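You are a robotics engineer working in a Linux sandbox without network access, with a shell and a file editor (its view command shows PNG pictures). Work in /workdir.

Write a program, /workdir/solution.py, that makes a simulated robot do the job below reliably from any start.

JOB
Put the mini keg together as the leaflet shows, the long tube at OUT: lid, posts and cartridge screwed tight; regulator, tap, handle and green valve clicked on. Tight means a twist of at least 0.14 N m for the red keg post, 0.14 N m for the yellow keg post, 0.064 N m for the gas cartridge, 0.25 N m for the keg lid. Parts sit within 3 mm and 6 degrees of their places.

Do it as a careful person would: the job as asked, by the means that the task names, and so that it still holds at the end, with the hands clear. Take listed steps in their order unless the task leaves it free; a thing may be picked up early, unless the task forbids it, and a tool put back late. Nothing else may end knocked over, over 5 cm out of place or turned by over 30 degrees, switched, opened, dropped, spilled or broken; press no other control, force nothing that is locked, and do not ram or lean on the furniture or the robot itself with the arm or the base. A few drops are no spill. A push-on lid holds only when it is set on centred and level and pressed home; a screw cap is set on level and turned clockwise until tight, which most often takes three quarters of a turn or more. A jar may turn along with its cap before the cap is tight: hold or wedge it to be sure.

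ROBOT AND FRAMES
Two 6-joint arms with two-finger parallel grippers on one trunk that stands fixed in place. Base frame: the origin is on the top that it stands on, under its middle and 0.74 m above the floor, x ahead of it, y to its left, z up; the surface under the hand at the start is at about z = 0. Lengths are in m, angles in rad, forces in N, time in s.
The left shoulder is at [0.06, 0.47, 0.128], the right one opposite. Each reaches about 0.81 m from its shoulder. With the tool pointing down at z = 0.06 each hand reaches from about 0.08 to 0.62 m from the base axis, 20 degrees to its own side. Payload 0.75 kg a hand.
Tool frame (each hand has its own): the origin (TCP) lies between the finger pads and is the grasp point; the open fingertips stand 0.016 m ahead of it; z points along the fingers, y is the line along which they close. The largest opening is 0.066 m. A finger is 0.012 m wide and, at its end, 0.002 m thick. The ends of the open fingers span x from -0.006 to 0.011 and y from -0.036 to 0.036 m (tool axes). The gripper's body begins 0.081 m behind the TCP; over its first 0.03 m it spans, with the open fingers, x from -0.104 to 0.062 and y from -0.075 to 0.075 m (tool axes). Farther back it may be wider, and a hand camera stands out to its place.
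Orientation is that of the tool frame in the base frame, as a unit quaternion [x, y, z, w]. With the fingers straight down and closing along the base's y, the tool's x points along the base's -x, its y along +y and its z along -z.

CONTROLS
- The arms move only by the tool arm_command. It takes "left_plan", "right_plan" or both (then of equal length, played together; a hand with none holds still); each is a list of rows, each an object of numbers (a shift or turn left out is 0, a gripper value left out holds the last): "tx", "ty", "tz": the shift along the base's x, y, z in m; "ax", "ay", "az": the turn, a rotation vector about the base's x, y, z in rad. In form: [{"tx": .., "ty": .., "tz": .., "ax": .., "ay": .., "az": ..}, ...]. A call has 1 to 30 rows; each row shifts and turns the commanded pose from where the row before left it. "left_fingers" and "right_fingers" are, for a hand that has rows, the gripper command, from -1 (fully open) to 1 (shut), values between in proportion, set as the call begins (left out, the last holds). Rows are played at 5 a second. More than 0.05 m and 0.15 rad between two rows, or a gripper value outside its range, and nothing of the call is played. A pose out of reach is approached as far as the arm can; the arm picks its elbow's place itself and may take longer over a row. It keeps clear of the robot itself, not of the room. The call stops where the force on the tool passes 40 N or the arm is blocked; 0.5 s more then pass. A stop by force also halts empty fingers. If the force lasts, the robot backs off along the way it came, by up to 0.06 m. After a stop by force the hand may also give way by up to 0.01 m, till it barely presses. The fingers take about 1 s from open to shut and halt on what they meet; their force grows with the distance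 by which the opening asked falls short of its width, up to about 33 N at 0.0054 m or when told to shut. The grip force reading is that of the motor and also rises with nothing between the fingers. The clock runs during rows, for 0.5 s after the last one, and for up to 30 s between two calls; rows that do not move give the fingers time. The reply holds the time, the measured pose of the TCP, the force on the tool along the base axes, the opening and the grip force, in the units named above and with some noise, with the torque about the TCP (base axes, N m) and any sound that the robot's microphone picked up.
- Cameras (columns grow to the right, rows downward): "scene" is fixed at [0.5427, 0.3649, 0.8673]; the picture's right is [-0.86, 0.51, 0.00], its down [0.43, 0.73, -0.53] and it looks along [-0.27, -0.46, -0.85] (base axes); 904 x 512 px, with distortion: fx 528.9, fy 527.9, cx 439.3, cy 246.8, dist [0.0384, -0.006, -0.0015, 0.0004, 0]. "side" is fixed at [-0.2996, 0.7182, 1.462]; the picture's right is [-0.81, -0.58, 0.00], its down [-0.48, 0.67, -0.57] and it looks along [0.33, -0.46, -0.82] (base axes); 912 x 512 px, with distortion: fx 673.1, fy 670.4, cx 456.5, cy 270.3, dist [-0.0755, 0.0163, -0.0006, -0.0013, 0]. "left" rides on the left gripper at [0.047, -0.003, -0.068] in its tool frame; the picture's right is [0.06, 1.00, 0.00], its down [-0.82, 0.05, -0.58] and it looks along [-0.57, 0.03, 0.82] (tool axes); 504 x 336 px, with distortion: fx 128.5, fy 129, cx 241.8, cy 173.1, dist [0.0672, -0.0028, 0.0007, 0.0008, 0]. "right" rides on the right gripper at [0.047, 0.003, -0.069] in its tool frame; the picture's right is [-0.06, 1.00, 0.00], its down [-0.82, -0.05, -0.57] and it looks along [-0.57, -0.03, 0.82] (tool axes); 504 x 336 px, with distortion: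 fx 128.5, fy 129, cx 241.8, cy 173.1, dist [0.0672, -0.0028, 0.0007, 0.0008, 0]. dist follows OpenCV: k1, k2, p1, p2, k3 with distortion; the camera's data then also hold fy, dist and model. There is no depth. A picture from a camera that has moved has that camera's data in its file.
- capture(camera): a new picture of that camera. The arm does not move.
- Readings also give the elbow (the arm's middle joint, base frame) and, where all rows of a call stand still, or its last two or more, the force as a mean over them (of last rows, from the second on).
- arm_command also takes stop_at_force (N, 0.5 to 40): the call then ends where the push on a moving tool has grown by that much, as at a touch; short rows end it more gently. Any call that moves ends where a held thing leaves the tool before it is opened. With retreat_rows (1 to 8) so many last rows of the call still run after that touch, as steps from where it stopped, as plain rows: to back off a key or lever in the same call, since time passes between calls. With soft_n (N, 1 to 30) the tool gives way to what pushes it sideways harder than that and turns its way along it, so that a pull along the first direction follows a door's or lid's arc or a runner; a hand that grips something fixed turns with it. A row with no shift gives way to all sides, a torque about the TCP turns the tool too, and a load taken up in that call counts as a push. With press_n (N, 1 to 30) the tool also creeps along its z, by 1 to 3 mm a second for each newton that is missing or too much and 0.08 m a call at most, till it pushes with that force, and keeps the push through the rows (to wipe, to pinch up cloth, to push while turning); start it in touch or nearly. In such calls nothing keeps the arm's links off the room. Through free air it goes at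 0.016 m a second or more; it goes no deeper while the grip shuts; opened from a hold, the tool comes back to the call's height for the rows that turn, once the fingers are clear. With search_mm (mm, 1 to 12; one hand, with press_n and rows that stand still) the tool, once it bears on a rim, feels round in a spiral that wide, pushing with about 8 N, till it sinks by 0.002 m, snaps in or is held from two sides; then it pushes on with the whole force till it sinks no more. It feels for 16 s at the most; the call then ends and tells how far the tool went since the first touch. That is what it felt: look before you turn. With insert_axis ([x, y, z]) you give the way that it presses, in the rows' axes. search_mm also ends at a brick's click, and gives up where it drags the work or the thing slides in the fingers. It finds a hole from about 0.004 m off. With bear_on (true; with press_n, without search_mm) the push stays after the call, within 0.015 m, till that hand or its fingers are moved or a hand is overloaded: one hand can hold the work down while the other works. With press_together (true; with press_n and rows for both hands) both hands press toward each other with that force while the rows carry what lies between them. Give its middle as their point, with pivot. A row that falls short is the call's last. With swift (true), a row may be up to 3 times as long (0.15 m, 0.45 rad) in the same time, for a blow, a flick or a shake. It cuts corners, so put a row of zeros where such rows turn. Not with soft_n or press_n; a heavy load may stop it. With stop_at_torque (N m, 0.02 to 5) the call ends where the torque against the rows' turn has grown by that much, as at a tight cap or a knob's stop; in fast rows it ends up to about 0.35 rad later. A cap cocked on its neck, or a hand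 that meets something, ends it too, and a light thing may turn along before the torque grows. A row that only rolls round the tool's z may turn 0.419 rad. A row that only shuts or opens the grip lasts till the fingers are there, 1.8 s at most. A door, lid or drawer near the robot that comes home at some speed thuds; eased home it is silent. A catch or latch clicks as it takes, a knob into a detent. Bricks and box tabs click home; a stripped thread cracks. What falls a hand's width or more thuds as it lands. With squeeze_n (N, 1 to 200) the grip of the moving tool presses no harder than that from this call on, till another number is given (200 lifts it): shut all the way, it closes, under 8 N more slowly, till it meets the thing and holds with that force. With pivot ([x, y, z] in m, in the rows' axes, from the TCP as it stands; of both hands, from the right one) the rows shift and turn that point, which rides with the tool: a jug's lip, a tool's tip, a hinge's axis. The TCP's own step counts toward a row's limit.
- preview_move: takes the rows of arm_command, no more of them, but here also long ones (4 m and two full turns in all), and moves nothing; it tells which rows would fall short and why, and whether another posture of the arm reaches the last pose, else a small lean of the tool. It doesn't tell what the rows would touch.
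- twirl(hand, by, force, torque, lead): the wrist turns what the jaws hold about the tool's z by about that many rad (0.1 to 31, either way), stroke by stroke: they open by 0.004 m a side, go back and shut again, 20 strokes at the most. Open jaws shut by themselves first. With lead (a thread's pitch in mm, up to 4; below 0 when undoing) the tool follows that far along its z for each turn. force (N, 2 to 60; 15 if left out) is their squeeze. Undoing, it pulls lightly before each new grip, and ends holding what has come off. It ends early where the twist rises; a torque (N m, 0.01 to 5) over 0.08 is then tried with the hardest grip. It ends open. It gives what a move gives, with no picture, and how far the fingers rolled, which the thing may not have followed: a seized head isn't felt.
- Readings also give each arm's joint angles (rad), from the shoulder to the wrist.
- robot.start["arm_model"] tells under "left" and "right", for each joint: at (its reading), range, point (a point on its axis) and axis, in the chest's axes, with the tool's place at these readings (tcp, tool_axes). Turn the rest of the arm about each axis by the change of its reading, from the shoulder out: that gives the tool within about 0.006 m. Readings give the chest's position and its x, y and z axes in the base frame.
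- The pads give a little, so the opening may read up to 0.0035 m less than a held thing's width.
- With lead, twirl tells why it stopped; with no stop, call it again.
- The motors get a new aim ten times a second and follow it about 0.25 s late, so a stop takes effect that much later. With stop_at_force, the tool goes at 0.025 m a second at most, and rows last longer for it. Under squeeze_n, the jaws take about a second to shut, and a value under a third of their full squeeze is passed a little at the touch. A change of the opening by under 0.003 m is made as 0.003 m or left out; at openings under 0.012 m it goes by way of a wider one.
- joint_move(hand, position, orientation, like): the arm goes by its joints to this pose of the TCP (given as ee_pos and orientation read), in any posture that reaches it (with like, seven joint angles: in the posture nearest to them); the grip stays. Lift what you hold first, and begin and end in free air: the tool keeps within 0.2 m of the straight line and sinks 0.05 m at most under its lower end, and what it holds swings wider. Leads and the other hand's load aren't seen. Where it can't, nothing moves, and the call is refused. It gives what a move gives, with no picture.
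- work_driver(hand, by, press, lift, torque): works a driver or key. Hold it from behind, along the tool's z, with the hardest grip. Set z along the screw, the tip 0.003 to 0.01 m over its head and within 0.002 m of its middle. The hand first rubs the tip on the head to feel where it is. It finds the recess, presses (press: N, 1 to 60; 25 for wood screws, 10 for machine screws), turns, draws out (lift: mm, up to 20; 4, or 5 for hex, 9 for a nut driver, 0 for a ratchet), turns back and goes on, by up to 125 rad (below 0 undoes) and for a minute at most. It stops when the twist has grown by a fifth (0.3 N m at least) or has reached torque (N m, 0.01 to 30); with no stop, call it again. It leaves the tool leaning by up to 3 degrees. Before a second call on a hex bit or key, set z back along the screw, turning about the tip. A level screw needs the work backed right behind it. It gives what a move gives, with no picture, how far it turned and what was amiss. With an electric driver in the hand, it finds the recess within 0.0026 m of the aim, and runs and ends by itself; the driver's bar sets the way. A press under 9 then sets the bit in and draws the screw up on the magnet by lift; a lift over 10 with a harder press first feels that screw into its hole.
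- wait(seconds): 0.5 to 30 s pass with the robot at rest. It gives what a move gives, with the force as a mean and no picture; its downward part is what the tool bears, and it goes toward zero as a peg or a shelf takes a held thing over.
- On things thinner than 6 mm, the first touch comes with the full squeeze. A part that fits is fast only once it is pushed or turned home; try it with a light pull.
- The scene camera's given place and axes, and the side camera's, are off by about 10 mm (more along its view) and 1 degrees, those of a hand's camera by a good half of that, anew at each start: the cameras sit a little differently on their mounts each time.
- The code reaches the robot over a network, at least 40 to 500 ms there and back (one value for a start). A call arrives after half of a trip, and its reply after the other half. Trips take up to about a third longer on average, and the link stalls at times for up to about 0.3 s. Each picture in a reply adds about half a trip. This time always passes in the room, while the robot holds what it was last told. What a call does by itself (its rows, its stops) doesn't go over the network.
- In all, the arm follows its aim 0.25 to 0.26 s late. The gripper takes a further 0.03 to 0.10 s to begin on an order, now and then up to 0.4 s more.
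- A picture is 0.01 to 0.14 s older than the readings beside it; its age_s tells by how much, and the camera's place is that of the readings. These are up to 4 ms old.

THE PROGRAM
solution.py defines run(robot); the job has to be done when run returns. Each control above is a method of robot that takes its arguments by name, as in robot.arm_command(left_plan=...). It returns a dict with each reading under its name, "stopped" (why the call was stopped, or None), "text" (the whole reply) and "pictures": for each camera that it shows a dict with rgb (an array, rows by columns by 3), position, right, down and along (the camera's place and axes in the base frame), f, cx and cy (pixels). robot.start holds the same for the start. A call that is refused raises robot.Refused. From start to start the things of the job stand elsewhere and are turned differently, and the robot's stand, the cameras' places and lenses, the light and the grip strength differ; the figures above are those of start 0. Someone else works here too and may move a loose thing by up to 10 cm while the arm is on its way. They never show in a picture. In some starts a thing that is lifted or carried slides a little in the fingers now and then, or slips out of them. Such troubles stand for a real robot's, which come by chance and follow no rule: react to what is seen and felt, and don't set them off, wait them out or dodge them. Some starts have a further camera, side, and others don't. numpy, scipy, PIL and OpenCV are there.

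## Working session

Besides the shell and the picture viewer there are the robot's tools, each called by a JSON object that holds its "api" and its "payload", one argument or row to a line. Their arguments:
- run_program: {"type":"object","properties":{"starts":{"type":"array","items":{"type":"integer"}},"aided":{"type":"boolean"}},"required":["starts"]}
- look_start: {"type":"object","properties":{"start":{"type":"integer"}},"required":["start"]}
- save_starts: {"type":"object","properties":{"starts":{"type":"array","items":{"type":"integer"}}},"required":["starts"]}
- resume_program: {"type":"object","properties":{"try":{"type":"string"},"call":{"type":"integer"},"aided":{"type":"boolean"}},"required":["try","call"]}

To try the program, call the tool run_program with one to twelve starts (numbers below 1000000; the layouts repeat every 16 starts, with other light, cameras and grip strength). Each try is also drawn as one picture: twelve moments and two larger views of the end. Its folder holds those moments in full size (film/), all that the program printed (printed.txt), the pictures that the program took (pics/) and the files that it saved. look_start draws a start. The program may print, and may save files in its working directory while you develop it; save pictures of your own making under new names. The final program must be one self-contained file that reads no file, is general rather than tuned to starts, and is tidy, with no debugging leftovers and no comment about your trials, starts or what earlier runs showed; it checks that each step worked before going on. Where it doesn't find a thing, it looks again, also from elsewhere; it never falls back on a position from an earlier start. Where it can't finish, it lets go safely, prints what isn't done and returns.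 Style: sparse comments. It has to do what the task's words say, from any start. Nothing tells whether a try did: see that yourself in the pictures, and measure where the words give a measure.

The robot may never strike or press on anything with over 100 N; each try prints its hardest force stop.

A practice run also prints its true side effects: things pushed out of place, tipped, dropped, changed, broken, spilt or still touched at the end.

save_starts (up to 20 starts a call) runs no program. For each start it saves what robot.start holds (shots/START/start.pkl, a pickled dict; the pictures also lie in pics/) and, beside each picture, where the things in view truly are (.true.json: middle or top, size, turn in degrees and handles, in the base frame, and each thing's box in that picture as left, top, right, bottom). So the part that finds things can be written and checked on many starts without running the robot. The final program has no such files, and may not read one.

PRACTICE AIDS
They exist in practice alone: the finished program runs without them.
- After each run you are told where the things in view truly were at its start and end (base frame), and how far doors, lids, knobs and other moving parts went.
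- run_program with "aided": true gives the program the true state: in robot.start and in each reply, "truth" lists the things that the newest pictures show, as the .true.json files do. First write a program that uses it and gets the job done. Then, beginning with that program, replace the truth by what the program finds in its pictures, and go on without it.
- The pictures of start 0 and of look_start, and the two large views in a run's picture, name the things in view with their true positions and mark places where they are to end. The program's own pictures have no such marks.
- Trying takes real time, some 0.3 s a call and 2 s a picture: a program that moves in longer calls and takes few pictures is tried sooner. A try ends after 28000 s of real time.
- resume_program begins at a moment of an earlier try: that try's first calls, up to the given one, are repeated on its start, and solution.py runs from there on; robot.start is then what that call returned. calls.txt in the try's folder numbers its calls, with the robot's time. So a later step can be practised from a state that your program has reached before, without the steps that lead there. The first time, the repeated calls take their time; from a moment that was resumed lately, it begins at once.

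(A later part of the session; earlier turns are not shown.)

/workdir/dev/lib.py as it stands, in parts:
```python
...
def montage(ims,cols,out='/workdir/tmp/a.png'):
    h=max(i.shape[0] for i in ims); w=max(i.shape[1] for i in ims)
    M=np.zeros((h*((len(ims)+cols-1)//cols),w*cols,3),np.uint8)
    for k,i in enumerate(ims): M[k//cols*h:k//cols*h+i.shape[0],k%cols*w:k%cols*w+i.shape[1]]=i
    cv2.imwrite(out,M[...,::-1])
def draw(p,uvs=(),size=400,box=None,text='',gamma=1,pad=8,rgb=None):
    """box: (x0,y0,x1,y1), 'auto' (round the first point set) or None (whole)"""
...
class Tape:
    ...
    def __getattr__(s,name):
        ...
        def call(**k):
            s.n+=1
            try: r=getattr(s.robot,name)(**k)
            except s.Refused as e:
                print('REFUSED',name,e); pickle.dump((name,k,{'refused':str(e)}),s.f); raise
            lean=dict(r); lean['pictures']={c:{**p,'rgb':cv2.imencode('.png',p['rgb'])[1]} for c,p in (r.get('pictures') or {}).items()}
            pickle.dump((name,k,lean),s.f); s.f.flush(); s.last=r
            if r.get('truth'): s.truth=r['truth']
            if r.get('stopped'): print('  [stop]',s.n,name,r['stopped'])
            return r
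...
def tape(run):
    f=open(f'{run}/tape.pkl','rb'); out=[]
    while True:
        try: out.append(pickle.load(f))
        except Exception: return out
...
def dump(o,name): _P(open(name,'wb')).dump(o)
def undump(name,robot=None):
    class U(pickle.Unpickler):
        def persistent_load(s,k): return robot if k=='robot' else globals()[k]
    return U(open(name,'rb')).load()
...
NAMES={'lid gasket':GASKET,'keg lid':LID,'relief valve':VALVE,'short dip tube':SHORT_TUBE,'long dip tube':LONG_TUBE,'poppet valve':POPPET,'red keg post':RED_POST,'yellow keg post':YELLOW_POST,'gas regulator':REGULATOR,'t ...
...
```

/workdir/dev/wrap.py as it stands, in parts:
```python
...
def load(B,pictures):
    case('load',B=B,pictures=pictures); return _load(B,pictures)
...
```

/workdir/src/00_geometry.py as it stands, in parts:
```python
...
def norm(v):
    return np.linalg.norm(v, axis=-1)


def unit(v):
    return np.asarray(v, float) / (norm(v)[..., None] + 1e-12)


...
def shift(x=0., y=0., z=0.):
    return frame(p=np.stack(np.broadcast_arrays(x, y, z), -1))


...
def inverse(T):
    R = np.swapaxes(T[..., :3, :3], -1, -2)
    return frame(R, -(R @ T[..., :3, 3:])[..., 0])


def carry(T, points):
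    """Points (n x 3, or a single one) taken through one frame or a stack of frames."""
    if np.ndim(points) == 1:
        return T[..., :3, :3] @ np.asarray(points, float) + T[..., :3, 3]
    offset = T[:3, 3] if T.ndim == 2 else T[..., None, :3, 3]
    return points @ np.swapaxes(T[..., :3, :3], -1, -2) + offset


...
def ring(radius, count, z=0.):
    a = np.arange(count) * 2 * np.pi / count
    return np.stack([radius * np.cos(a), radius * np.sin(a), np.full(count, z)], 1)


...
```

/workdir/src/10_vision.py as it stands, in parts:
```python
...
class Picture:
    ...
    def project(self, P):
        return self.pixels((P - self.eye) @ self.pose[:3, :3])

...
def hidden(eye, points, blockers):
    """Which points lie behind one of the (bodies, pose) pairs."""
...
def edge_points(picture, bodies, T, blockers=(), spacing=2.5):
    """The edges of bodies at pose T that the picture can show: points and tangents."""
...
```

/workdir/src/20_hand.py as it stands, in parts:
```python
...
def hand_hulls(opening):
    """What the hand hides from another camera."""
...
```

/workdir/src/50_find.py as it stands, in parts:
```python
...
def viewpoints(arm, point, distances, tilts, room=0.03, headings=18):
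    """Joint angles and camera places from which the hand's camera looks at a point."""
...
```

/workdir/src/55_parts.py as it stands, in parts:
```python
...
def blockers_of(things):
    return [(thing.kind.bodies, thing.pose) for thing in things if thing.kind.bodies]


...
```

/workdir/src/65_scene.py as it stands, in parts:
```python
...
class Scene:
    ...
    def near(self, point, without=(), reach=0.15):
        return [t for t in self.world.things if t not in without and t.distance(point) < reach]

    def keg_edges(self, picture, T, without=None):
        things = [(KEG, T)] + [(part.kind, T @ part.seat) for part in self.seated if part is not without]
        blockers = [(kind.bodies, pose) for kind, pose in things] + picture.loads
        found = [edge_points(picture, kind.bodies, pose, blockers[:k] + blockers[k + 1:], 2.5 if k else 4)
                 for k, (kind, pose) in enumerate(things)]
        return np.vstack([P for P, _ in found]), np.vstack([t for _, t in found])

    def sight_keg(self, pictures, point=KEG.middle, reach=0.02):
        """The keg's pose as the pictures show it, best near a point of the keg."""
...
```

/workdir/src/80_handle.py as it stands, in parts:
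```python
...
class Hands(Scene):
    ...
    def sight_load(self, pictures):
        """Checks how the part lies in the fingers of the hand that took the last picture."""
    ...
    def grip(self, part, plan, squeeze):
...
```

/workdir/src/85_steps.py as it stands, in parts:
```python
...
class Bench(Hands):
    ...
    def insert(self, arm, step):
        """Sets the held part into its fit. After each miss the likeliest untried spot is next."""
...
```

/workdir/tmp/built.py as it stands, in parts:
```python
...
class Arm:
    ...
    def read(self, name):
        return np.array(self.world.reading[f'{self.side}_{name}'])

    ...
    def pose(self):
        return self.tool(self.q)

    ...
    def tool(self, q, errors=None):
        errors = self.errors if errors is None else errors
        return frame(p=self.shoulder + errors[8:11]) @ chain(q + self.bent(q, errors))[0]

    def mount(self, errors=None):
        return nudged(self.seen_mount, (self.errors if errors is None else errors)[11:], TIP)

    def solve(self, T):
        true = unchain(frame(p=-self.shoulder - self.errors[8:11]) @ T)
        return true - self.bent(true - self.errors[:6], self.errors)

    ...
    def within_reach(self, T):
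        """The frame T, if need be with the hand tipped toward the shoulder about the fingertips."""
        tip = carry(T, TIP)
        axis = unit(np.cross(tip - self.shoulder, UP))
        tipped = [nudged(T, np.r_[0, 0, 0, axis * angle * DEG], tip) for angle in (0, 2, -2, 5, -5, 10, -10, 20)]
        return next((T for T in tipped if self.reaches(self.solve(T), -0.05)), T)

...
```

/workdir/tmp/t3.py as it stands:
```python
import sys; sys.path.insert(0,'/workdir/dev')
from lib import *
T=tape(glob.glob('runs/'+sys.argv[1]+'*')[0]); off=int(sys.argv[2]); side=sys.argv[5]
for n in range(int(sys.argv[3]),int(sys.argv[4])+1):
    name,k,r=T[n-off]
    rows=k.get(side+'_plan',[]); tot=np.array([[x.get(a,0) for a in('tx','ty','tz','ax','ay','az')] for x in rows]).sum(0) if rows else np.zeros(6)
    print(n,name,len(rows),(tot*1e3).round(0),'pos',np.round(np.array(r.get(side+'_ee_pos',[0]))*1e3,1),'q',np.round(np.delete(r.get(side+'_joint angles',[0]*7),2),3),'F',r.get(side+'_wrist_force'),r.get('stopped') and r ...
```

```bash
cd /workdir; python tmp/t3.py 064_start101 0 498 520 left | cut -c1-200; python - <<'E'
import sys; sys.path.insert(0,'/workdir/dev')
from lib import *
T=tape('runs/064_start101')
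for n in list(range(495,526)):
    r=T[n][2]
    if T[n][0]=='capture':
        print(n,[(t['name'],t['centre'],t['tilt'],t['yaw']) for t in r.get('truth',[]) if t['name'] in('long dip tube','mini keg')])
E
```

```text
498 arm_command 3 [ 1. -1. -9. 12.  5.  0.] pos [ 295.1 -136.9  209.8] q [ 1.154  0.576  0.979  0.209  0.831 -0.271] F [-2.0, 5.0, -1.8] None
499 capture 0 [0. 0. 0. 0. 0. 0.] pos [0.] q [0 0 0 0 0 0] F None None
500 capture 0 [0. 0. 0. 0. 0. 0.] pos [0.] q [0 0 0 0 0 0] F None None
501 arm_command 7 [ -2.  -1. -18.   1.  -1.   2.] pos [ 295.5 -137.4  190. ] q [ 1.155  0.583  1.03   0.213  0.782 -0.278] F [-2.0, 4.1, 1.1] None
502 arm_command 6 [  1.   2.   1. -22. -10.   4.] pos [ 295.6 -137.   178.5] q [ 1.155  0.583  1.068  0.22   0.74  -0.291] F [2.1, -6.0, 0.5] None
503 arm_command 6 [  1.  -1. -29.  19.   9.   4.] pos [ 295.8 -136.7  166.8] q [ 1.155  0.585  1.108  0.229  0.696 -0.298] F [-1.9, 3.9, 4.8] None
504 arm_command 7 [  1.  -0. -16.   2.  -1.   3.] pos [ 295.4 -138.9  164.9] q [ 1.159  0.581  1.133  0.237  0.649 -0.311] F [-3.5, 7.9, 13.4] None
505 arm_command 0 [0. 0. 0. 0. 0. 0.] pos [ 295.2 -138.9  164.5] q [ 1.159  0.581  1.133  0.237  0.649 -0.314] F [-3.8, 7.7, 12.3] None
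506 arm_command 0 [0. 0. 0. 0. 0. 0.] pos [ 295. -139.  164.] q [ 1.159  0.581  1.133  0.237  0.649 -0.314] F [-3.5, 7.4, 11.6] None
507 arm_command 0 [0. 0. 0. 0. 0. 0.] pos [ 295.1 -139.   163.6] q [ 1.159  0.581  1.134  0.237  0.648 -0.314] F [-2.9, 7.5, 11.4] None
508 arm_command 2 [ -2.  -2.  23. -34. -19.  -6.] pos [ 295.1 -138.8  163.6] q [ 1.159  0.581  1.134  0.237  0.649 -0.316] F [-2.0, 3.4, -2.5] None
509 arm_command 12 [ -2.  -1.  63.   8.   1. -16.] pos [ 293.1 -139.5  228.4] q [ 1.161  0.572  0.932  0.197  0.86  -0.265] F [-2.9, 6.8, -2.9] None
510 arm_command 30 [-138.  355. -118. 1334.  318. 1886.] pos [154.9 213.2 118.8] q [ 1.443  0.155  1.894 -0.316  1.672  2.405] F [0.0, -0.8, 0.6] None
511 arm_command 4 [  3.  16.  -5.  49. -99.  73.] pos [157.7 229.4 115. ] q [ 1.452  0.162  1.939 -0.353  1.696  2.527] F [1.0, -0.8, 1.0] None
512 capture 0 [0. 0. 0. 0. 0. 0.] pos [0.] q [0 0 0 0 0 0] F None None
513 arm_command 8 [  0.   0. -26.  15. -11.   3.] pos [156.8 230.3  94.7] q [ 1.464  0.211  1.963 -0.363  1.653  2.555] F [-1.8, 0.4, 14.2] None
514 arm_command 1 [0. 0. 0. 0. 0. 0.] pos [156.3 230.2  91. ] q [ 1.464  0.222  1.965 -0.36   1.648  2.562] F [-0.7, 0.0, 1.5] None
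515 arm_command 7 [-13. -22.  19.   1.  12. -11.] pos [145.7 212.  107.6] q [ 1.494  0.241  1.871 -0.34   1.73   2.55 ] F [-0.5, 4.3, 0.4] None
516 arm_command 0 [0. 0. 0. 0. 0. 0.] pos [145.7 211.4 107.6] q [ 1.494  0.243  1.868 -0.34   1.731  2.55 ] F [0.4, 3.6, -0.4] None
517 arm_command 15 [  129.  -237.   136. -1309.   202.   683.] pos [272.5 -24.9 237.5] q [1.091 0.293 1.239 0.225 1.121 2.733] F [-2.7, 5.1, -2.5] None
518 capture 0 [0. 0. 0. 0. 0. 0.] pos [0.] q [0 0 0 0 0 0] F None None
519 joint_move 0 [0. 0. 0. 0. 0. 0.] pos [272.7 -25.  237.7] q [1.091 0.293 1.237 0.225 1.121 2.733] F [-0.7, -0.3, 0.5] None
520 arm_command 12 [-127.  219. -109. 1039.   15. -369.] pos [146.2 191.6 135.4] q [ 1.347  0.148  1.78  -0.113  1.702  2.7  ] F [1.3, -4.7, -1.8] None
499 [('mini keg', [0.29, -0.089, 0.063], 0, -89.0), ('long dip tube', [0.291, -0.149, 0.162], 2, 138.0)]
500 [('mini keg', [0.29, -0.089, 0.063], 0, -89.0), ('long dip tube', [0.291, -0.149, 0.162], 2, 138.0)]
512 [('mini keg', [0.285, -0.092, 0.063], 0, -86.0), ('long dip tube', [0.166, 0.225, 0.073], 4, -84.0)]
518 [('mini keg', [0.285, -0.092, 0.063], 0, -86.0), ('long dip tube', [0.163, 0.286, 0.005], 89, -1.0)]
521 [('mini keg', [0.285, -0.092, 0.063], 0, -86.0), ('long dip tube', [0.163, 0.286, 0.005], 89, -1.0)]
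523 [('mini keg', [0.285, -0.092, 0.063], 0, -86.0), ('long dip tube', [0.163, 0.286, 0.005], 89, -1.0)]
525 [('mini keg', [0.285, -0.092, 0.063], 0, -86.0), ('long dip tube', [0.163, 0.286, 0.005], 89, -1.0)]
```

```bash
cd /workdir; grep -h " try " runs/064_start101/log.txt | sed -n 6,42p | cut -c1-120; grep -h "====\|watch" runs/064_start101/log.txt | sed -n 11,18p; cat dev/sheet.py; python dev/sheet.py 064_start101 569 690
```

```text
 498 try [0.0 0.0] from [0.5 -0.8 110.5] to [-0.1 0.3 91.8] mouth 104.00 [-2.0 5.0 -1.8] True
 585 try [0.0 0.0] from [1.2 0.5 109.1] to [0.0 -0.3 105.4] mouth 104.00 [-1.2 -2.3 3.2] False
 608 try [0.0 0.2] from [0.3 -0.2 108.2] to [-0.6 0.4 104.2] mouth 104.00 [-1.4 -2.4 2.5] False
 634 try [0.5 0.0] from [0.6 0.1 110.1] to [0.8 -0.9 102.2] mouth 104.00 [-1.2 -1.5 3.3] False
 665 try [0.2 0.5] from [1.1 0.4 107.7] to [-0.8 0.7 102.0] mouth 104.00 [-2.4 -1.3 3.1] False
 691 try [0.8 0.5] from [0.7 1.5 109.7] to [0.9 -0.5 104.5] mouth 104.00 [-2.2 -3.6 3.3] False
 709 try [0.5 0.8] from [-0.6 -0.6 108.4] to [1.3 0.9 105.6] mouth 104.00 [0.1 -2.0 3.0] False
 725 try [-0.8 -0.8] from [0.0 -0.0 110.4] to [-1.9 -0.8 105.7] mouth 104.00 [0.1 -0.5 0.5] False
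 746 try [0.2 1.0] from [0.0 1.8 108.3] to [0.6 0.9 104.9] mouth 104.00 [-1.7 -2.6 5.7] False
 765 try [-0.5 -1.2] from [0.5 -1.1 110.1] to [-0.5 -1.0 105.7] mouth 104.00 [-1.4 -0.2 -0.1] False
 795 try [-0.5 1.8] from [0.0 1.8 109.3] to [-0.5 2.7 107.3] mouth 104.00 [1.6 -0.8 13.4] False
 820 try [-0.2 -2.0] from [0.2 -1.0 110.3] to [-1.6 -0.9 101.4] mouth 104.00 [-0.7 0.3 2.8] False
 836 try [0.5 -2.0] from [0.7 -1.8 108.5] to [0.3 -1.8 104.1] mouth 104.00 [0.6 -1.9 5.9] False
 897 try [0.0 0.0] from [-0.2 0.0 109.0] to [-0.1 -0.1 102.2] mouth 104.00 [-1.9 -1.3 4.2] False
 922 try [0.0 0.0] from [0.0 0.6 109.2] to [-0.3 0.7 103.0] mouth 104.00 [-2.6 -1.2 4.5] False
 934 try [0.2 -0.2] from [0.2 -0.1 109.2] to [0.3 0.2 102.5] mouth 104.00 [-1.9 -0.8 4.6] False
 958 try [0.0 -0.8] from [0.2 -1.3 108.9] to [-0.4 0.3 102.2] mouth 104.00 [0.5 -1.8 2.8] False
 978 try [0.2 -1.0] from [0.6 -1.8 109.2] to [0.7 -1.2 102.6] mouth 104.00 [-2.4 -1.6 2.5] False
1004 try [-1.0 -0.8] from [-0.7 -0.9 109.5] to [-1.2 0.2 102.7] mouth 104.00 [-1.8 0.9 2.5] False
1030 try [1.2 0.2] from [0.9 0.6 109.7] to [0.6 -0.4 102.3] mouth 104.00 [-0.4 -1.0 3.3] False
1053 try [1.2 1.0] from [2.2 1.6 108.5] to [0.4 1.8 102.6] mouth 104.00 [-4.3 -2.8 5.5] False
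1073 try [-1.0 -1.5] from [-1.1 -1.3 108.9] to [-0.5 -1.6 103.1] mouth 104.00 [-1.3 -1.5 3.7] False
1095 try [1.8 0.2] from [2.8 0.7 109.3] to [1.3 0.1 105.5] mouth 104.00 [1.0 -0.5 1.7] False
1120 try [-1.8 -0.8] from [-1.6 -0.5 109.3] to [-1.8 -0.3 103.5] mouth 104.00 [0.4 0.1 1.4] False
1146 try [2.0 1.0] from [2.1 0.9 109.9] to [1.4 0.5 102.0] mouth 104.00 [-2.3 -1.9 2.2] False
1209 try [0.0 0.0] from [0.2 -0.0 109.0] to [-0.3 0.2 103.0] mouth 104.00 [-1.2 -0.8 3.6] False
1222 try [0.2 -0.2] from [0.3 -0.3 108.5] to [0.1 -0.2 102.6] mouth 104.00 [-1.7 -1.5 2.9] False
1241 try [0.2 0.0] from [1.9 -0.3 109.7] to [-0.1 0.4 105.8] mouth 104.00 [-0.2 0.2 1.3] False
1264 try [0.5 -0.5] from [0.3 -0.4 108.1] to [0.8 0.1 103.0] mouth 104.00 [0.4 -0.6 8.3] False
1285 try [-0.5 -1.0] from [-0.4 -1.0 107.9] to [-0.7 0.2 103.2] mouth 104.00 [-1.1 -2.1 8.7] False
1308 try [0.0 -1.2] from [0.7 -1.1 109.0] to [-0.1 -0.9 102.9] mouth 104.00 [-3.4 -2.4 6.1] False
1323 try [0.5 1.5] from [0.4 1.3 107.5] to [1.2 3.7 102.6] mouth 104.00 [-2.2 -4.1 8.8] False
1343 try [0.8 1.2] from [0.7 1.5 109.8] to [0.9 1.2 102.1] mouth 104.00 [-2.9 -2.7 7.5] False
1365 try [1.2 -1.2] from [-0.1 -0.9 109.2] to [1.5 -0.7 102.7] mouth 104.00 [-2.4 -0.2 5.4] False
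1385 try [-1.8 -0.5] from [-3.5 -0.7 109.1] to [-2.0 -0.0 102.1] mouth 104.00 [-2.0 -1.2 3.1] False
1408 try [-0.5 -1.8] from [-0.0 -1.6 108.6] to [-0.6 -1.9 102.2] mouth 104.00 [-1.8 -1.3 3.9] False
1426 try [-0.8 1.8] from [-0.5 1.6 108.3] to [-2.0 2.2 90.2] mouth 104.00 [-3.0 -1.8 0.1] True
 476 watch 7.35 [17.3 -97.9 83.8] 88.60
 531 ==== long tube left cost 28.21 lean -75.00 depth 13.50 at [0.0 -0.0 105.0] yaw 45.00
 549 ==== long tube right cost 4.42 lean -52.50 depth 13.50 at [0.0 -0.0 84.0] yaw 225.00
 565 watch 4.24 [-88.5 105.5 116.0] 61.63
 856 ==== long tube right cost 3.93 lean -67.50 depth 13.50 at [0.0 -0.0 84.0] yaw 225.00
 872 watch 4.54 [-88.5 105.5 116.0] 68.98
1168 ==== long tube right cost 5.94 lean -67.50 depth 13.50 at [0.0 -0.0 84.0] yaw 225.00
1184 watch 4.54 [-88.5 105.5 116.0] 68.92
import sys; sys.path.insert(0,'/workdir/dev')
from lib import *
# usage: sheet.py rundir [from [to [pattern]]]
run=glob.glob('/workdir/runs/'+sys.argv[1]+'*')[0]; a=int(sys.argv[2]) if len(sys.argv)>2 else 0; b=int(sys.argv[3]) if len(sys.argv)>3 else 99999
fs=[f for f in sorted(glob.glob(run+'/my/*'+(sys.argv[4] if len(sys.argv)>4 else '')+'*.png')) if a<=int(os.path.basename(f)[:4])<=b][:15]
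if fs: montage([cv2.imread(f)[...,::-1] for f in fs],3 if len(fs)>4 else 2); print(len(fs))
12
```

View /workdir/tmp/a.png

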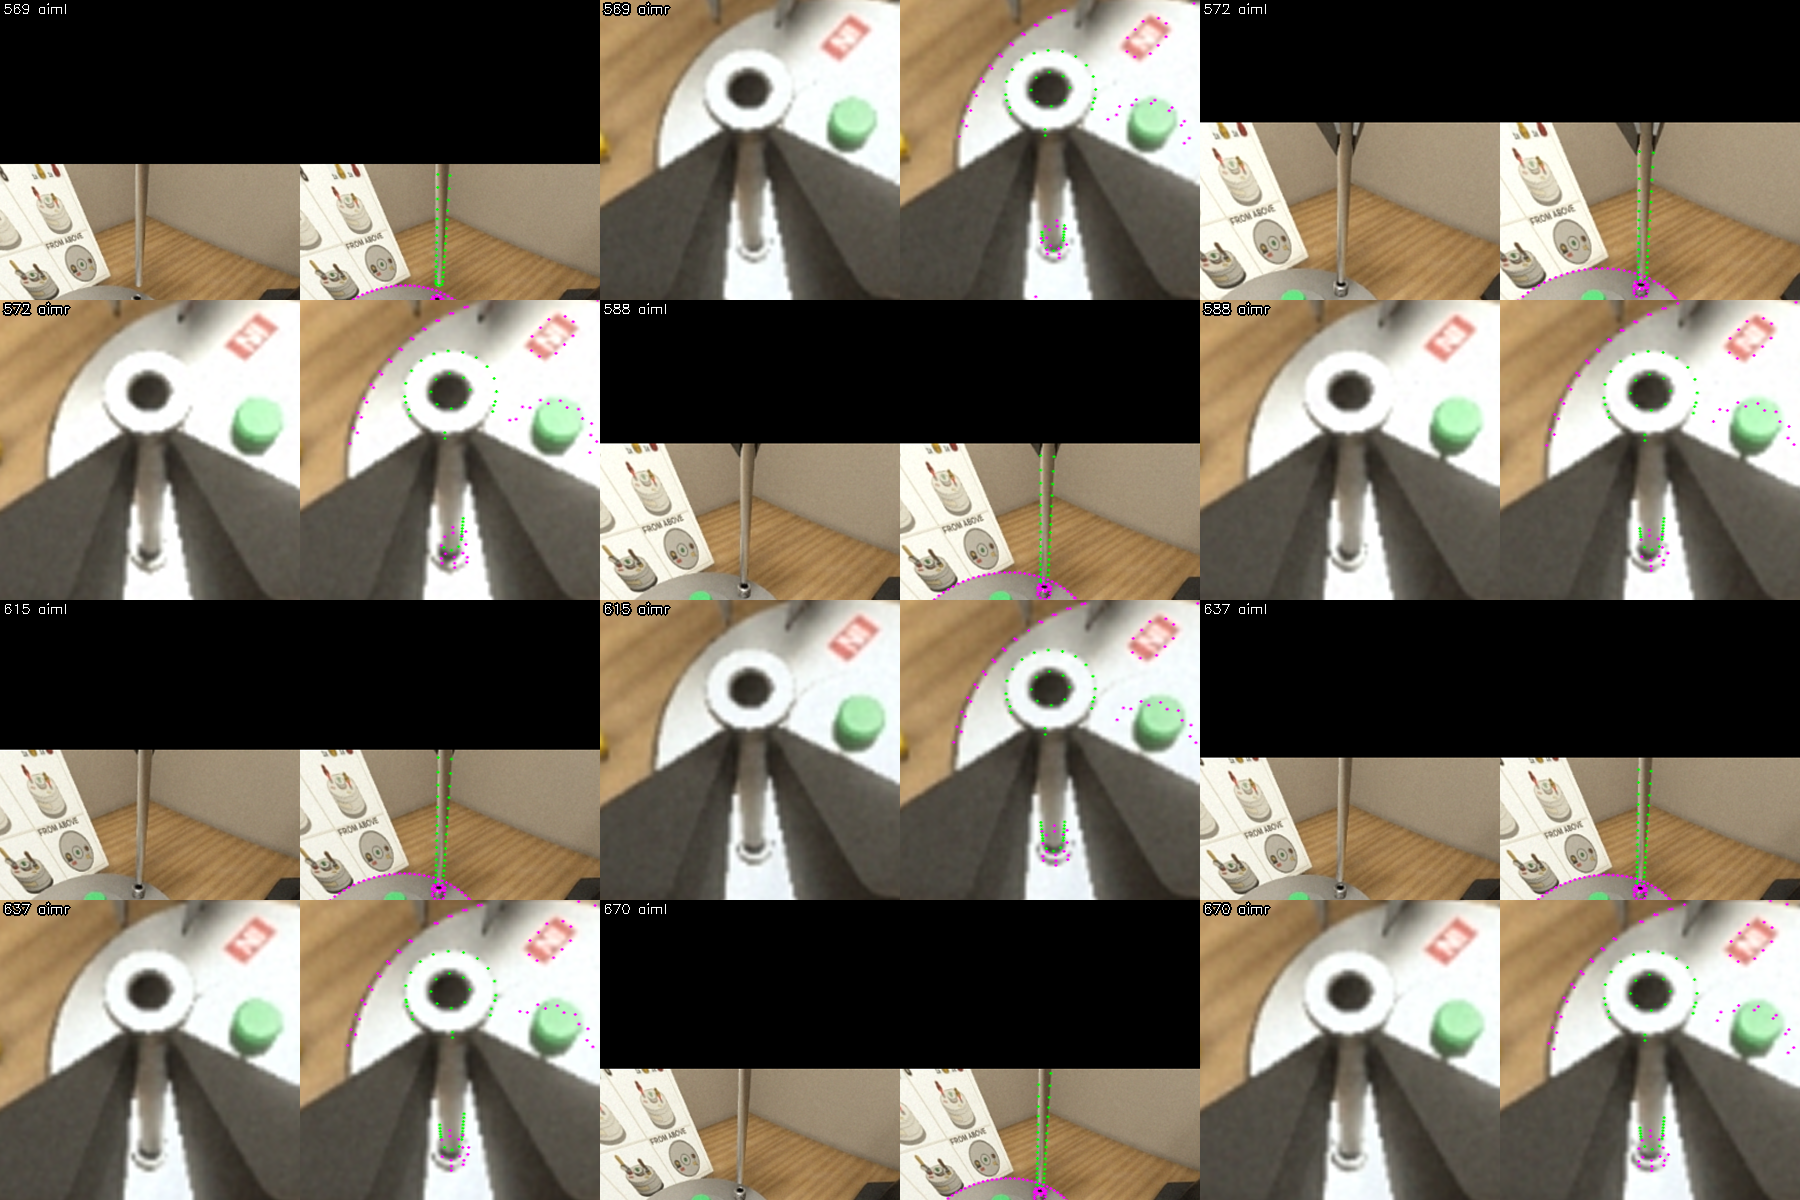

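```bash
cd /workdir; cat > tmp/q4.py <<'E'
import sys; sys.path.insert(0,'/workdir/dev')
from lib import *
import lib; lib.note=lambda *a:None
run=glob.glob('runs/'+sys.argv[1]+'*')[0]; ims=[]
fs=[f for f in sorted(glob.glob(run+'/cases/*_load.pkl')) if int(sys.argv[2])<=int(os.path.basename(f)[:4])<=int(sys.argv[3])]
for f in fs[::max(1,len(fs)//6)][:6]:
    S=undump(f); B=S['B']; pics=S['pictures']; arm=pics[-1].arm; kind=arm.load.kind
    if len(pics)<2: continue
    fit=B.sight_load(pics); keg=B.sight_keg(pics[-1:],arm.load.seat[:3,3]); foot=fit.pose[:3,3]; seat=carry(keg,arm.load.seat[:3,3])
    t=[t for t in S['truth'] if NAMES.get(t['name']) is kind]
    print(os.path.basename(f),((foot-seat)*1e3).round(1),(fit.pose[:2,2]/DEG).round(1),round(fit.score,2),t and (t[0]['centre'],t[0]['tilt']),(carry(fit.pose,kind.middle)*1e3).round(1))
    for p in pics:
        c=p.project(foot); r=p.focal[0]*0.02/norm(p.eye-foot); box=np.r_[c-r,c+r]
        u=[p.project(edge_points(p,kind.bodies,fit.pose)[0]),p.project(B.keg_edges(p,keg)[0])]
        ims+=[draw(p,(),220,box,os.path.basename(f)[:4]),draw(p,u,220,box)]
montage(ims,8)
E
python tmp/q4.py 064_start101 880 1430
```

```text
0902_load.pkl [ -0.1  -0.8 113.7] [-0.4  0.1] 0.7 ([0.291, -0.153, 0.188], 0) [ 291.2 -149.8  187.6]
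0981_load.pkl [  2.4  -1.9 113.7] [ 0.1 -0. ] 0.68 ([0.293, -0.153, 0.188], 0) [ 293.6 -151.   187.4]
1077_load.pkl [ -0.4  -0.9 112.5] [-0.7  0.5] 0.66 ([0.29, -0.152, 0.187], 1) [ 290.3 -149.5  186.4]
1227_load.pkl [ -1.8   0.9 111.6] [ 0.3 -0.3] 0.58 ([0.29, -0.152, 0.187], 0) [ 289.8 -148.3  186.1]
1311_load.pkl [ -0.9  -0.8 113.1] [ 1.  -0.4] 0.64 ([0.291, -0.153, 0.188], 0) [ 291.  -150.2  187.2]
```

View /workdir/tmp/a.png

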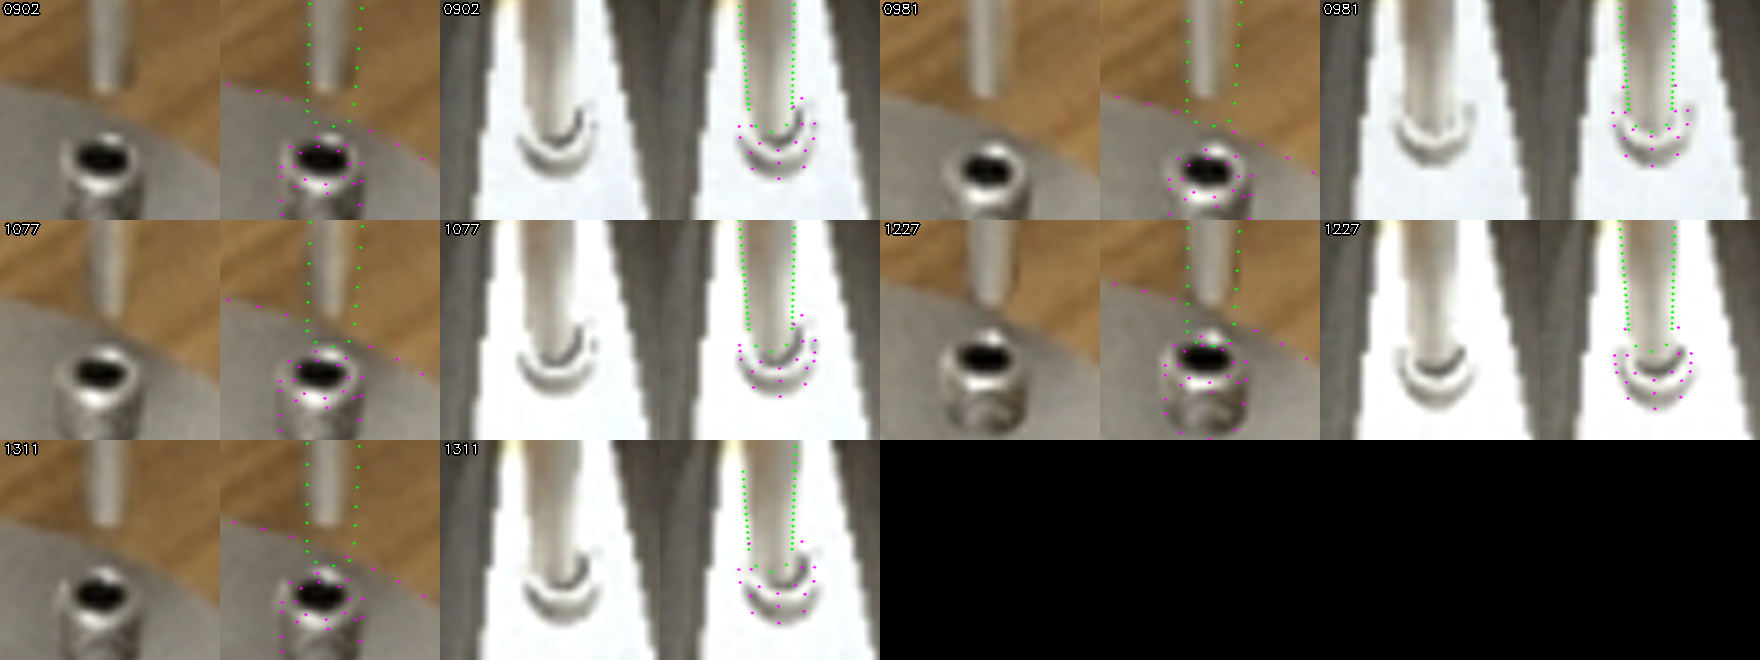

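```bash
cd /workdir; cat > tmp/q5.py <<'E'
import sys; sys.path.insert(0,'/workdir/dev')
from lib import *
import re
rows=[]
for run in sorted(glob.glob('runs/06[0-4]_*')):
    L=open(run+'/log.txt').read().split('\n'); fs=sorted(glob.glob(run+'/cases/*_load.pkl'))
    for i,l in enumerate(L):
        if ' watch ' not in l: continue
        n=int(l.split()[0]); tries=[]
        for m in L[i+1:]:
            if any(k in m for k in('====','SAVED',' watch ','TROUBLE')): break
            if ' try ' in m: tries.append(m.endswith('True'))
        if not tries: continue
        f=next(f for f in fs if int(os.path.basename(f)[:4])>n+4)
        S=undump(f); p=S['pictures']
        if len(p)<2: continue
        arm=p[-1].arm; foot=(p[-1].tool@arm.grip)[:3,3]; y=p[-1].tool[:3,1]; d=p[0].eye-foot
        az=np.degrees(np.arcsin(abs(unit(d*[1,1,0])@y)))
        rows.append((arm.load.kind.name,run[5:],arm.side[0],az,np.degrees(np.arcsin(unit(d)[2])),norm(d),len(tries),tries[-1],np.degrees(np.arcsin(arm.grip[0,2]))))
pickle.dump(rows,open('tmp/q5.pkl','wb'))
for k in dict.fromkeys(r[0] for r in rows):
    R=sorted([r for r in rows if r[0]==k],key=lambda r:r[3])
    print(k,' '.join(f'{r[3]:.0f}{r[2]}:{r[6]}{"" if r[7] else "!"}' for r in R))
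E
python tmp/q5.py
```

```text
long tube 2l:1 3l:1 4r:12! 4l:1 4l:1 5l:1 5l:1 5l:1 5l:2 7l:1 8r:12 9r:12! 9r:2 10l:1 10r:12! 10r:1 13r:1 15r:2 16r:4 16l:1 16r:10 17r:4 19r:1 25l:2 25r:2 27l:1
poppet 0r:1 0l:1 0l:1 1r:1 1l:1 1r:1 1l:1 1l:1 2r:1 2r:1 2l:1 2r:2 2r:1 3r:1 3l:1 3r:1 3l:1 4r:1 4r:1 5r:1 6r:1 7l:1 8r:2 10r:1 10r:1 11r:1 11r:1 14r:2 16l:2 16l:1 17r:1 17r:2 18r:1 21l:1 23l:1 26r:1 28r:2 30l:1 32l:1 37r:1 42l:1 47r:1 79r:1
red post 5l:4 7l:1 15r:1 16r:2 17l:2 20l:2 24l:1 30l:1 42l:1 46r:2 47l:1 47l:2 48r:1 53l:1 88r:2
yellow post 2r:1 3r:2 7r:2 7r:1 8r:1 9r:1 10r:1 11r:5 14r:1 16r:1 17r:3 20r:1 22r:2 23r:1 25r:1 47r:2 55r:1 74r:1 75r:1 89r:1
short tube 6l:1 6r:8 9l:1 9l:1 9l:1 10l:1 11l:1 16r:1 22l:1 24l:1 25l:1 26l:1 29l:2 31l:1 31l:1 33l:1 33l:1 75l:1 88l:5
gasket 20r:1 21r:1 28r:1 40r:1 42r:1 49r:1 53r:1 54r:1 54r:1 58r:1 58r:1 59r:1 60r:1 64r:1 64r:1 65r:1 68r:1 69r:1 69r:1 83r:1
lid 0r:1 1r:1 4r:1 4r:1 6r:1 8r:1 8r:1 9r:1 10r:1 11r:1 14r:1 15r:2 15r:1 16r:1 17r:1 19r:1 19r:1 20r:1 20r:1 27r:1
green valve 2r:1 3r:1 9r:1 9r:1 13r:1 14r:1 14r:1 17r:1 20l:1 20r:1 21l:1 22r:1 26r:1 27r:1 31l:1 54r:1 60r:1 62r:1 70r:1
regulator 1r:3 1l:1 2r:1 2r:2 2r:2 3r:1 8r:1 11r:1 12r:1 13r:1 17r:2 18l:1 25r:1 27l:1 28l:1 31l:1 47l:1 58r:2 64l:1
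tap 3r:1 4r:1 9r:1 10r:5 12r:12! 13r:1 16r:1 18r:1 18r:1 20r:2 24r:10 26r:2 27r:1 29r:2 29r:1 30r:1 33r:1 44r:1 56r:1
cartridge 0l:1 3r:1 7r:3 9r:2 21l:1 22l:2 24l:1 33l:2 33r:1 36r:1 44l:1 46l:2 46l:2 48l:1 49l:1 65r:1 71l:1 86l:1
handle 0r:2 1r:1 1r:1 3r:1 5r:1 8r:2 8r:1 10r:2 16r:4 16r:3 16r:2 39r:1 67r:1 69r:12! 73r:1 73r:1 77r:1 84r:5 88r:1
```

```bash
cd /workdir; cat > tmp/q6.py <<'E'
import sys; sys.path.insert(0,'/workdir/dev')
from lib import *
from multiprocessing import Pool
def one(a):
    run,f=a; S=undump(f); B=S['B']; p=S['pictures']; arm=p[-1].arm; w=B.world
    step=next(s for s in STEPS if s.kind is arm.load.kind and s not in B.done); home=B.keg.pose@arm.load.seat@inverse(arm.grip)
    other, seat = w.other(arm), home @ arm.grip
    point, above = carry(seat, UP * step.mouth), shift(z=step.mouth + 0.004)
    q, eyes = viewpoints(other, point, (0.13, 0.15, 0.18, 0.22, 0.27), range(-75, 31, 10), 0.02, 36)
    tools = [arm.pose, shift(z=step.lift) @ home, arm.within_reach(home @ shift(z=-BACK_OFF))]
    centres, radii = arm.balls(arm.solve(np.array(tools)), arm.plan.width + RELEASE)
    marks = np.vstack([carry(seat, ring(step.kind.foot + MM, 8, step.mouth + z)) for z in (0.001, 0.005, 0.009)])
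    blockers = blockers_of(B.near(point, [arm.load], 0.1)) + [(hand_hulls(arm.opening), above @ home)]
    own, ways = (above @ home @ arm.mount())[:3, 3], eyes - point
    az=np.degrees(np.arcsin(np.abs(unit(ways*[1,1,0])@home[:3,1]))); el=np.degrees(np.arcsin(unit(ways)[:,2]))
    ok=np.zeros(len(q))
    for k in range(len(q)):
        balls, sizes = other.balls(q[k])
        if np.nanmin(norm(balls[:, None, None] - centres) - sizes[:, None, None] - radii) > 0.03: ok[k]=1 - hidden(eyes[k], marks, blockers).mean()
    out=f'{run[5:]} {step.kind.name} {arm.side[0]} ownel {np.degrees(np.arcsin(unit(own-point)[2])):.0f} n {len(q)}:'
    for lo,hi in((0,20),(20,40),(40,60),(60,91)):
        m=(az>=lo)&(az<hi)&(ok>0.6)&(el>12)
        if m.any(): k=np.argmax(m*np.cos(np.radians(el))/norm(ways)); out+=f' [{lo}: az{az[k]:.0f} el{el[k]:.0f} d{norm(ways[k]):.2f} s{ok[k]:.1f}]'
    return out
jobs=[]
for run in sorted(glob.glob('runs/06[34]_*')):
    L=open(run+'/log.txt').read().split('\n'); fs=sorted(glob.glob(run+'/cases/*_load.pkl')); kind=''
    for l in L:
        if '====' in l: kind=l
        if ' watch ' in l and sys.argv[1] in kind: jobs.append((run,next(f for f in fs if int(os.path.basename(f)[:4])>int(l.split()[0]))))
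with Pool(2) as P: print('\n'.join(P.map(one,jobs)))
E
python tmp/q6.py "long tube"; python tmp/q6.py "= tap"
```

```text
063_start86 long tube r ownel 49 n 108: [0: az15 el40 d0.15 s1.0] [20: az25 el40 d0.15 s1.0] [40: az55 el40 d0.18 s1.0] [60: az75 el30 d0.18 s1.0]
063_start87 long tube l ownel 56 n 909: [0: az15 el40 d0.15 s1.0] [20: az25 el40 d0.15 s1.0] [40: az55 el40 d0.15 s1.0] [60: az75 el30 d0.13 s1.0]
063_start88 long tube l ownel 57 n 1023: [0: az4 el30 d0.15 s1.0] [20: az24 el30 d0.15 s1.0] [40: az46 el40 d0.15 s1.0] [60: az74 el40 d0.15 s1.0]
063_start89 long tube r ownel 79 n 98: [0: az18 el40 d0.15 s1.0] [20: az28 el40 d0.15 s1.0] [40: az52 el40 d0.18 s1.0] [60: az72 el40 d0.18 s1.0]
063_start90 long tube l ownel 80 n 1015: [0: az16 el30 d0.15 s1.0] [20: az34 el30 d0.15 s1.0] [40: az44 el30 d0.15 s1.0] [60: az74 el30 d0.15 s1.0]
063_start91 long tube l ownel 55 n 966: [0: az13 el30 d0.15 s1.0] [20: az27 el30 d0.15 s1.0] [40: az57 el30 d0.15 s1.0] [60: az67 el40 d0.15 s1.0]
063_start93 long tube l ownel 52 n 1043: [0: az14 el30 d0.13 s1.0] [20: az34 el30 d0.13 s1.0] [40: az44 el30 d0.13 s1.0] [60: az84 el30 d0.15 s1.0]
064_start101 long tube l ownel 51 n 1020: [0: az15 el30 d0.13 s1.0] [20: az25 el40 d0.13 s1.0] [40: az45 el40 d0.15 s1.0] [60: az85 el40 d0.15 s1.0]
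064_start101 long tube r ownel 78 n 123: [0: az9 el40 d0.18 s1.0] [20: az39 el30 d0.22 s1.0] [40: az59 el30 d0.22 s1.0] [60: az89 el40 d0.18 s1.0]
064_start101 long tube r ownel 71 n 121: [0: az10 el40 d0.18 s1.0] [20: az40 el30 d0.22 s1.0] [40: az60 el30 d0.22 s1.0] [60: az90 el30 d0.18 s1.0]
064_start101 long tube r ownel 71 n 125: [0: az9 el40 d0.18 s1.0] [20: az39 el30 d0.22 s1.0] [40: az59 el30 d0.22 s1.0] [60: az89 el40 d0.18 s1.0]
064_start108 long tube l ownel 51 n 992: [0: az19 el40 d0.13 s1.0] [20: az29 el30 d0.15 s1.0] [40: az41 el50 d0.15 s1.0] [60: az71 el30 d0.18 s1.0]
064_start94 long tube l ownel 51 n 917: [0: az15 el30 d0.15 s1.0] [20: az35 el30 d0.15 s1.0] [40: az55 el30 d0.15 s1.0] [60: az75 el30 d0.18 s1.0]
064_start95 long tube l ownel 51 n 1024: [0: az13 el30 d0.13 s1.0] [20: az23 el40 d0.13 s1.0] [40: az47 el30 d0.15 s1.0] [60: az77 el30 d0.15 s1.0]
064_start96 long tube l ownel 51 n 1007: [0: az4 el30 d0.15 s1.0] [20: az24 el30 d0.15 s1.0] [40: az44 el40 d0.15 s1.0] [60: az76 el30 d0.18 s1.0]
064_start97 long tube r ownel 80 n 65: [0: az14 el30 d0.18 s1.0] [20: az26 el40 d0.15 s1.0] [40: az46 el30 d0.18 s1.0]
064_start98 long tube l ownel 58 n 910: [0: az4 el30 d0.15 s1.0] [20: az36 el40 d0.13 s1.0] [40: az46 el30 d0.15 s1.0] [60: az86 el30 d0.15 s1.0]
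064_start99 long tube r ownel 83 n 99: [0: az17 el30 d0.18 s1.0] [20: az27 el30 d0.18 s1.0] [40: az57 el30 d0.22 s1.0] [60: az86 el40 d0.18 s1.0]
063_start86 tap r ownel 1 n 116: [0: az18 el40 d0.13 s0.9] [20: az28 el40 d0.13 s0.8] [40: az42 el30 d0.22 s0.8] [60: az62 el30 d0.18 s0.7]
063_start87 tap r ownel 7 n 271: [0: az19 el30 d0.18 s0.7] [20: az29 el50 d0.15 s0.7] [40: az49 el70 d0.18 s0.6]
063_start87 tap r ownel 2 n 263: [0: az20 el30 d0.22 s0.7] [20: az30 el40 d0.15 s0.6] [40: az50 el70 d0.18 s0.6]
063_start88 tap r ownel 8 n 184: [0: az15 el30 d0.22 s0.7] [20: az35 el30 d0.15 s0.6] [40: az55 el30 d0.18 s0.6]
063_start89 tap r ownel 66 n 102: [0: az18 el30 d0.18 s0.7] [20: az22 el50 d0.18 s0.7]
063_start90 tap r ownel 14 n 204:
063_start91 tap r ownel 2 n 283: [0: az17 el50 d0.18 s0.7] [20: az33 el50 d0.15 s0.6] [40: az47 el70 d0.18 s0.6]
063_start93 tap r ownel 9 n 167: [0: az1 el50 d0.18 s0.7] [20: az21 el30 d0.22 s0.6] [40: az41 el60 d0.18 s0.6]
064_start101 tap r ownel 2 n 130: [0: az15 el50 d0.18 s0.7] [20: az35 el30 d0.18 s0.6] [40: az45 el50 d0.18 s0.6]
064_start108 tap r ownel 6 n 130: [0: az11 el30 d0.22 s0.7] [20: az31 el40 d0.15 s0.6] [40: az41 el50 d0.15 s0.6]
064_start95 tap r ownel 11 n 163: [0: az17 el30 d0.22 s0.7] [20: az27 el40 d0.18 s0.6]
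064_start96 tap r ownel 17 n 156: [0: az14 el30 d0.22 s0.9] [20: az34 el40 d0.15 s0.8] [40: az44 el30 d0.15 s0.8]
064_start97 tap r ownel -8 n 61: [0: az6 el50 d0.15 s0.8] [20: az26 el50 d0.18 s0.7] [40: az56 el30 d0.15 s0.6] [60: az66 el50 d0.27 s0.6]
064_start98 tap r ownel 10 n 245: [0: az12 el50 d0.15 s0.9] [20: az28 el30 d0.15 s0.7] [40: az48 el30 d0.15 s0.7] [60: az68 el50 d0.18 s0.6]
064_start99 tap r ownel 8 n 104: [0: az12 el50 d0.15 s0.8] [20: az28 el30 d0.15 s0.8] [40: az48 el50 d0.15 s0.7]
```

```bash
cd /workdir; awk '$1>=1000 && $1<=1135' runs/064_start98/log.txt | grep "try\|====\|watch\|load" | cut -c1-170 | head -24; sed -i 's/p.focal\[0\]\*0.02\//p.focal[0]*float(sys.argv[4])\//' tmp/q4.py; python tmp/q4.py 064_start98 1018 1130 0.04
```

```text
1009 load 1 0.05 [-0.3 -0.1 -0.0 -2.4 0.4 2.2] slid 0.52 [1.4 -0.2 2.6 -7.9 -26.3 7.1] 27.50
1011 watch 5.05 [13.0 73.6 130.0] 107.22
1014 load 2 0.30 [3.2 -0.2 -0.6 -5.7 48.9 29.2] slid 0.39 [5.1 -0.2 -0.5 -15.7 38.4 12.1] 27.50
1017 load 2 0.31 [3.6 -0.1 -1.1 -7.3 52.7 18.0] slid 0.38 [6.0 -0.2 -1.3 -15.7 55.3 12.5] 27.50
1020 try [0.0 0.0] from [0.1 0.1 21.0] to [0.6 0.1 15.5] mouth 17.50 [-0.9 -1.9 5.8] False
1024 load 2 0.30 [3.5 -0.1 -1.0 -3.1 59.8 19.3] slid 0.42 [5.4 -0.1 -0.9 -73.3 48.3 -17.2] 27.20
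1028 try [-0.2 0.0] from [-0.2 -0.1 20.3] to [0.3 0.4 14.8] mouth 17.50 [-3.4 -4.6 7.7] False
1033 load 2 0.36 [3.4 -0.4 -1.4 -38.2 89.8 6.0] slid 0.46 [5.2 -0.2 -1.1 -52.8 83.8 -4.3] 26.90
1039 try [-0.5 -0.2] from [-0.5 -0.5 19.9] to [-0.1 -0.2 14.8] mouth 17.50 [-2.9 -5.0 6.3] False
1043 load 2 0.38 [3.5 -0.3 -1.5 -43.0 94.7 0.7] slid 0.45 [5.4 -0.1 -1.4 -47.6 84.2 -11.0] 26.90
1052 try [-0.8 0.0] from [-0.7 0.2 19.4] to [0.1 -0.4 14.8] mouth 17.50 [-3.8 -7.3 7.0] False
1056 load 2 0.39 [3.5 -0.3 -1.5 -38.4 93.1 5.5] slid 0.44 [5.5 -0.0 -1.5 -46.8 86.5 -6.9] 26.90
1060 try [-1.0 0.2] from [-1.1 0.1 20.8] to [0.0 -0.2 15.3] mouth 17.50 [-2.4 -5.6 6.9] False
1063 load 2 0.39 [3.4 -0.3 -1.5 -35.5 89.5 4.7] slid 0.46 [5.5 -0.0 -1.5 -44.5 84.2 -3.8] 26.90
1073 try [-1.0 0.5] from [-1.4 0.8 20.4] to [0.3 0.5 16.1] mouth 17.50 [-4.5 -6.2 8.0] False
1077 load 2 0.38 [3.5 -0.3 -1.5 -35.3 96.8 3.5] slid 0.45 [5.7 -0.1 -1.6 -38.2 89.5 0.5] 26.90
1086 try [-1.2 0.2] from [-2.0 0.5 20.8] to [0.2 0.5 15.6] mouth 17.50 [-4.6 -5.0 5.4] False
1090 load 2 0.38 [3.5 -0.3 -1.4 -27.7 90.8 3.1] slid 0.44 [5.3 -0.1 -1.3 -28.3 81.8 -0.0] 26.90
1099 try [-1.2 0.0] from [-2.5 -0.0 20.8] to [-0.2 -0.1 15.0] mouth 17.50 [-3.3 -4.9 7.6] False
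1102 load 2 0.39 [3.5 -0.3 -1.3 -24.6 90.4 1.8] slid 0.46 [5.3 -0.0 -1.3 -29.4 81.7 -0.9] 26.90
1110 try [-1.5 0.2] from [-1.4 0.0 19.4] to [0.0 -0.1 14.7] mouth 17.50 [-5.2 -8.3 10.1] False
1114 load 2 0.40 [3.5 -0.3 -1.4 -25.7 93.2 3.6] slid 0.44 [5.4 -0.1 -1.4 -23.3 89.7 7.0] 26.90
1126 try [-1.5 0.2] from [-1.9 0.5 22.2] to [-1.1 -1.2 6.5] mouth 17.50 [-0.6 -2.1 2.4] True
1135 ==== cartridge left cost 2.11 lean 60.00 depth 13.50 at [0.0 0.0 36.0] yaw 90.00
1024_load.pkl [-0.1 -0.1 24.9] [-0.3  0.9] 0.42 ([0.323, -0.084, 0.173], 1) [343.4 -86.6 173.7]
1033_load.pkl [ 0.4 -1.1 24.7] [-0.6  2.7] 0.46 ([0.323, -0.084, 0.173], 2) [343.8 -86.7 173.5]
1043_load.pkl [-0.8 -1.1 24.3] [-0.7  2.7] 0.45 ([0.322, -0.084, 0.173], 2) [342.5 -87.1 173.4]
1056_load.pkl [-1.6 -0.6 25.3] [-1.1  2.5] 0.44 ([0.321, -0.083, 0.173], 2) [341.6 -86.5 173.9]
1063_load.pkl [-1.3 -0.2 25. ] [-0.8  2.4] 0.46 ([0.321, -0.083, 0.173], 2) [342.  -85.9 173.8]
1077_load.pkl [-1.3  0.7 24.7] [-1.   2.4] 0.45 ([0.321, -0.082, 0.173], 2) [342.  -85.2 173.6]
```

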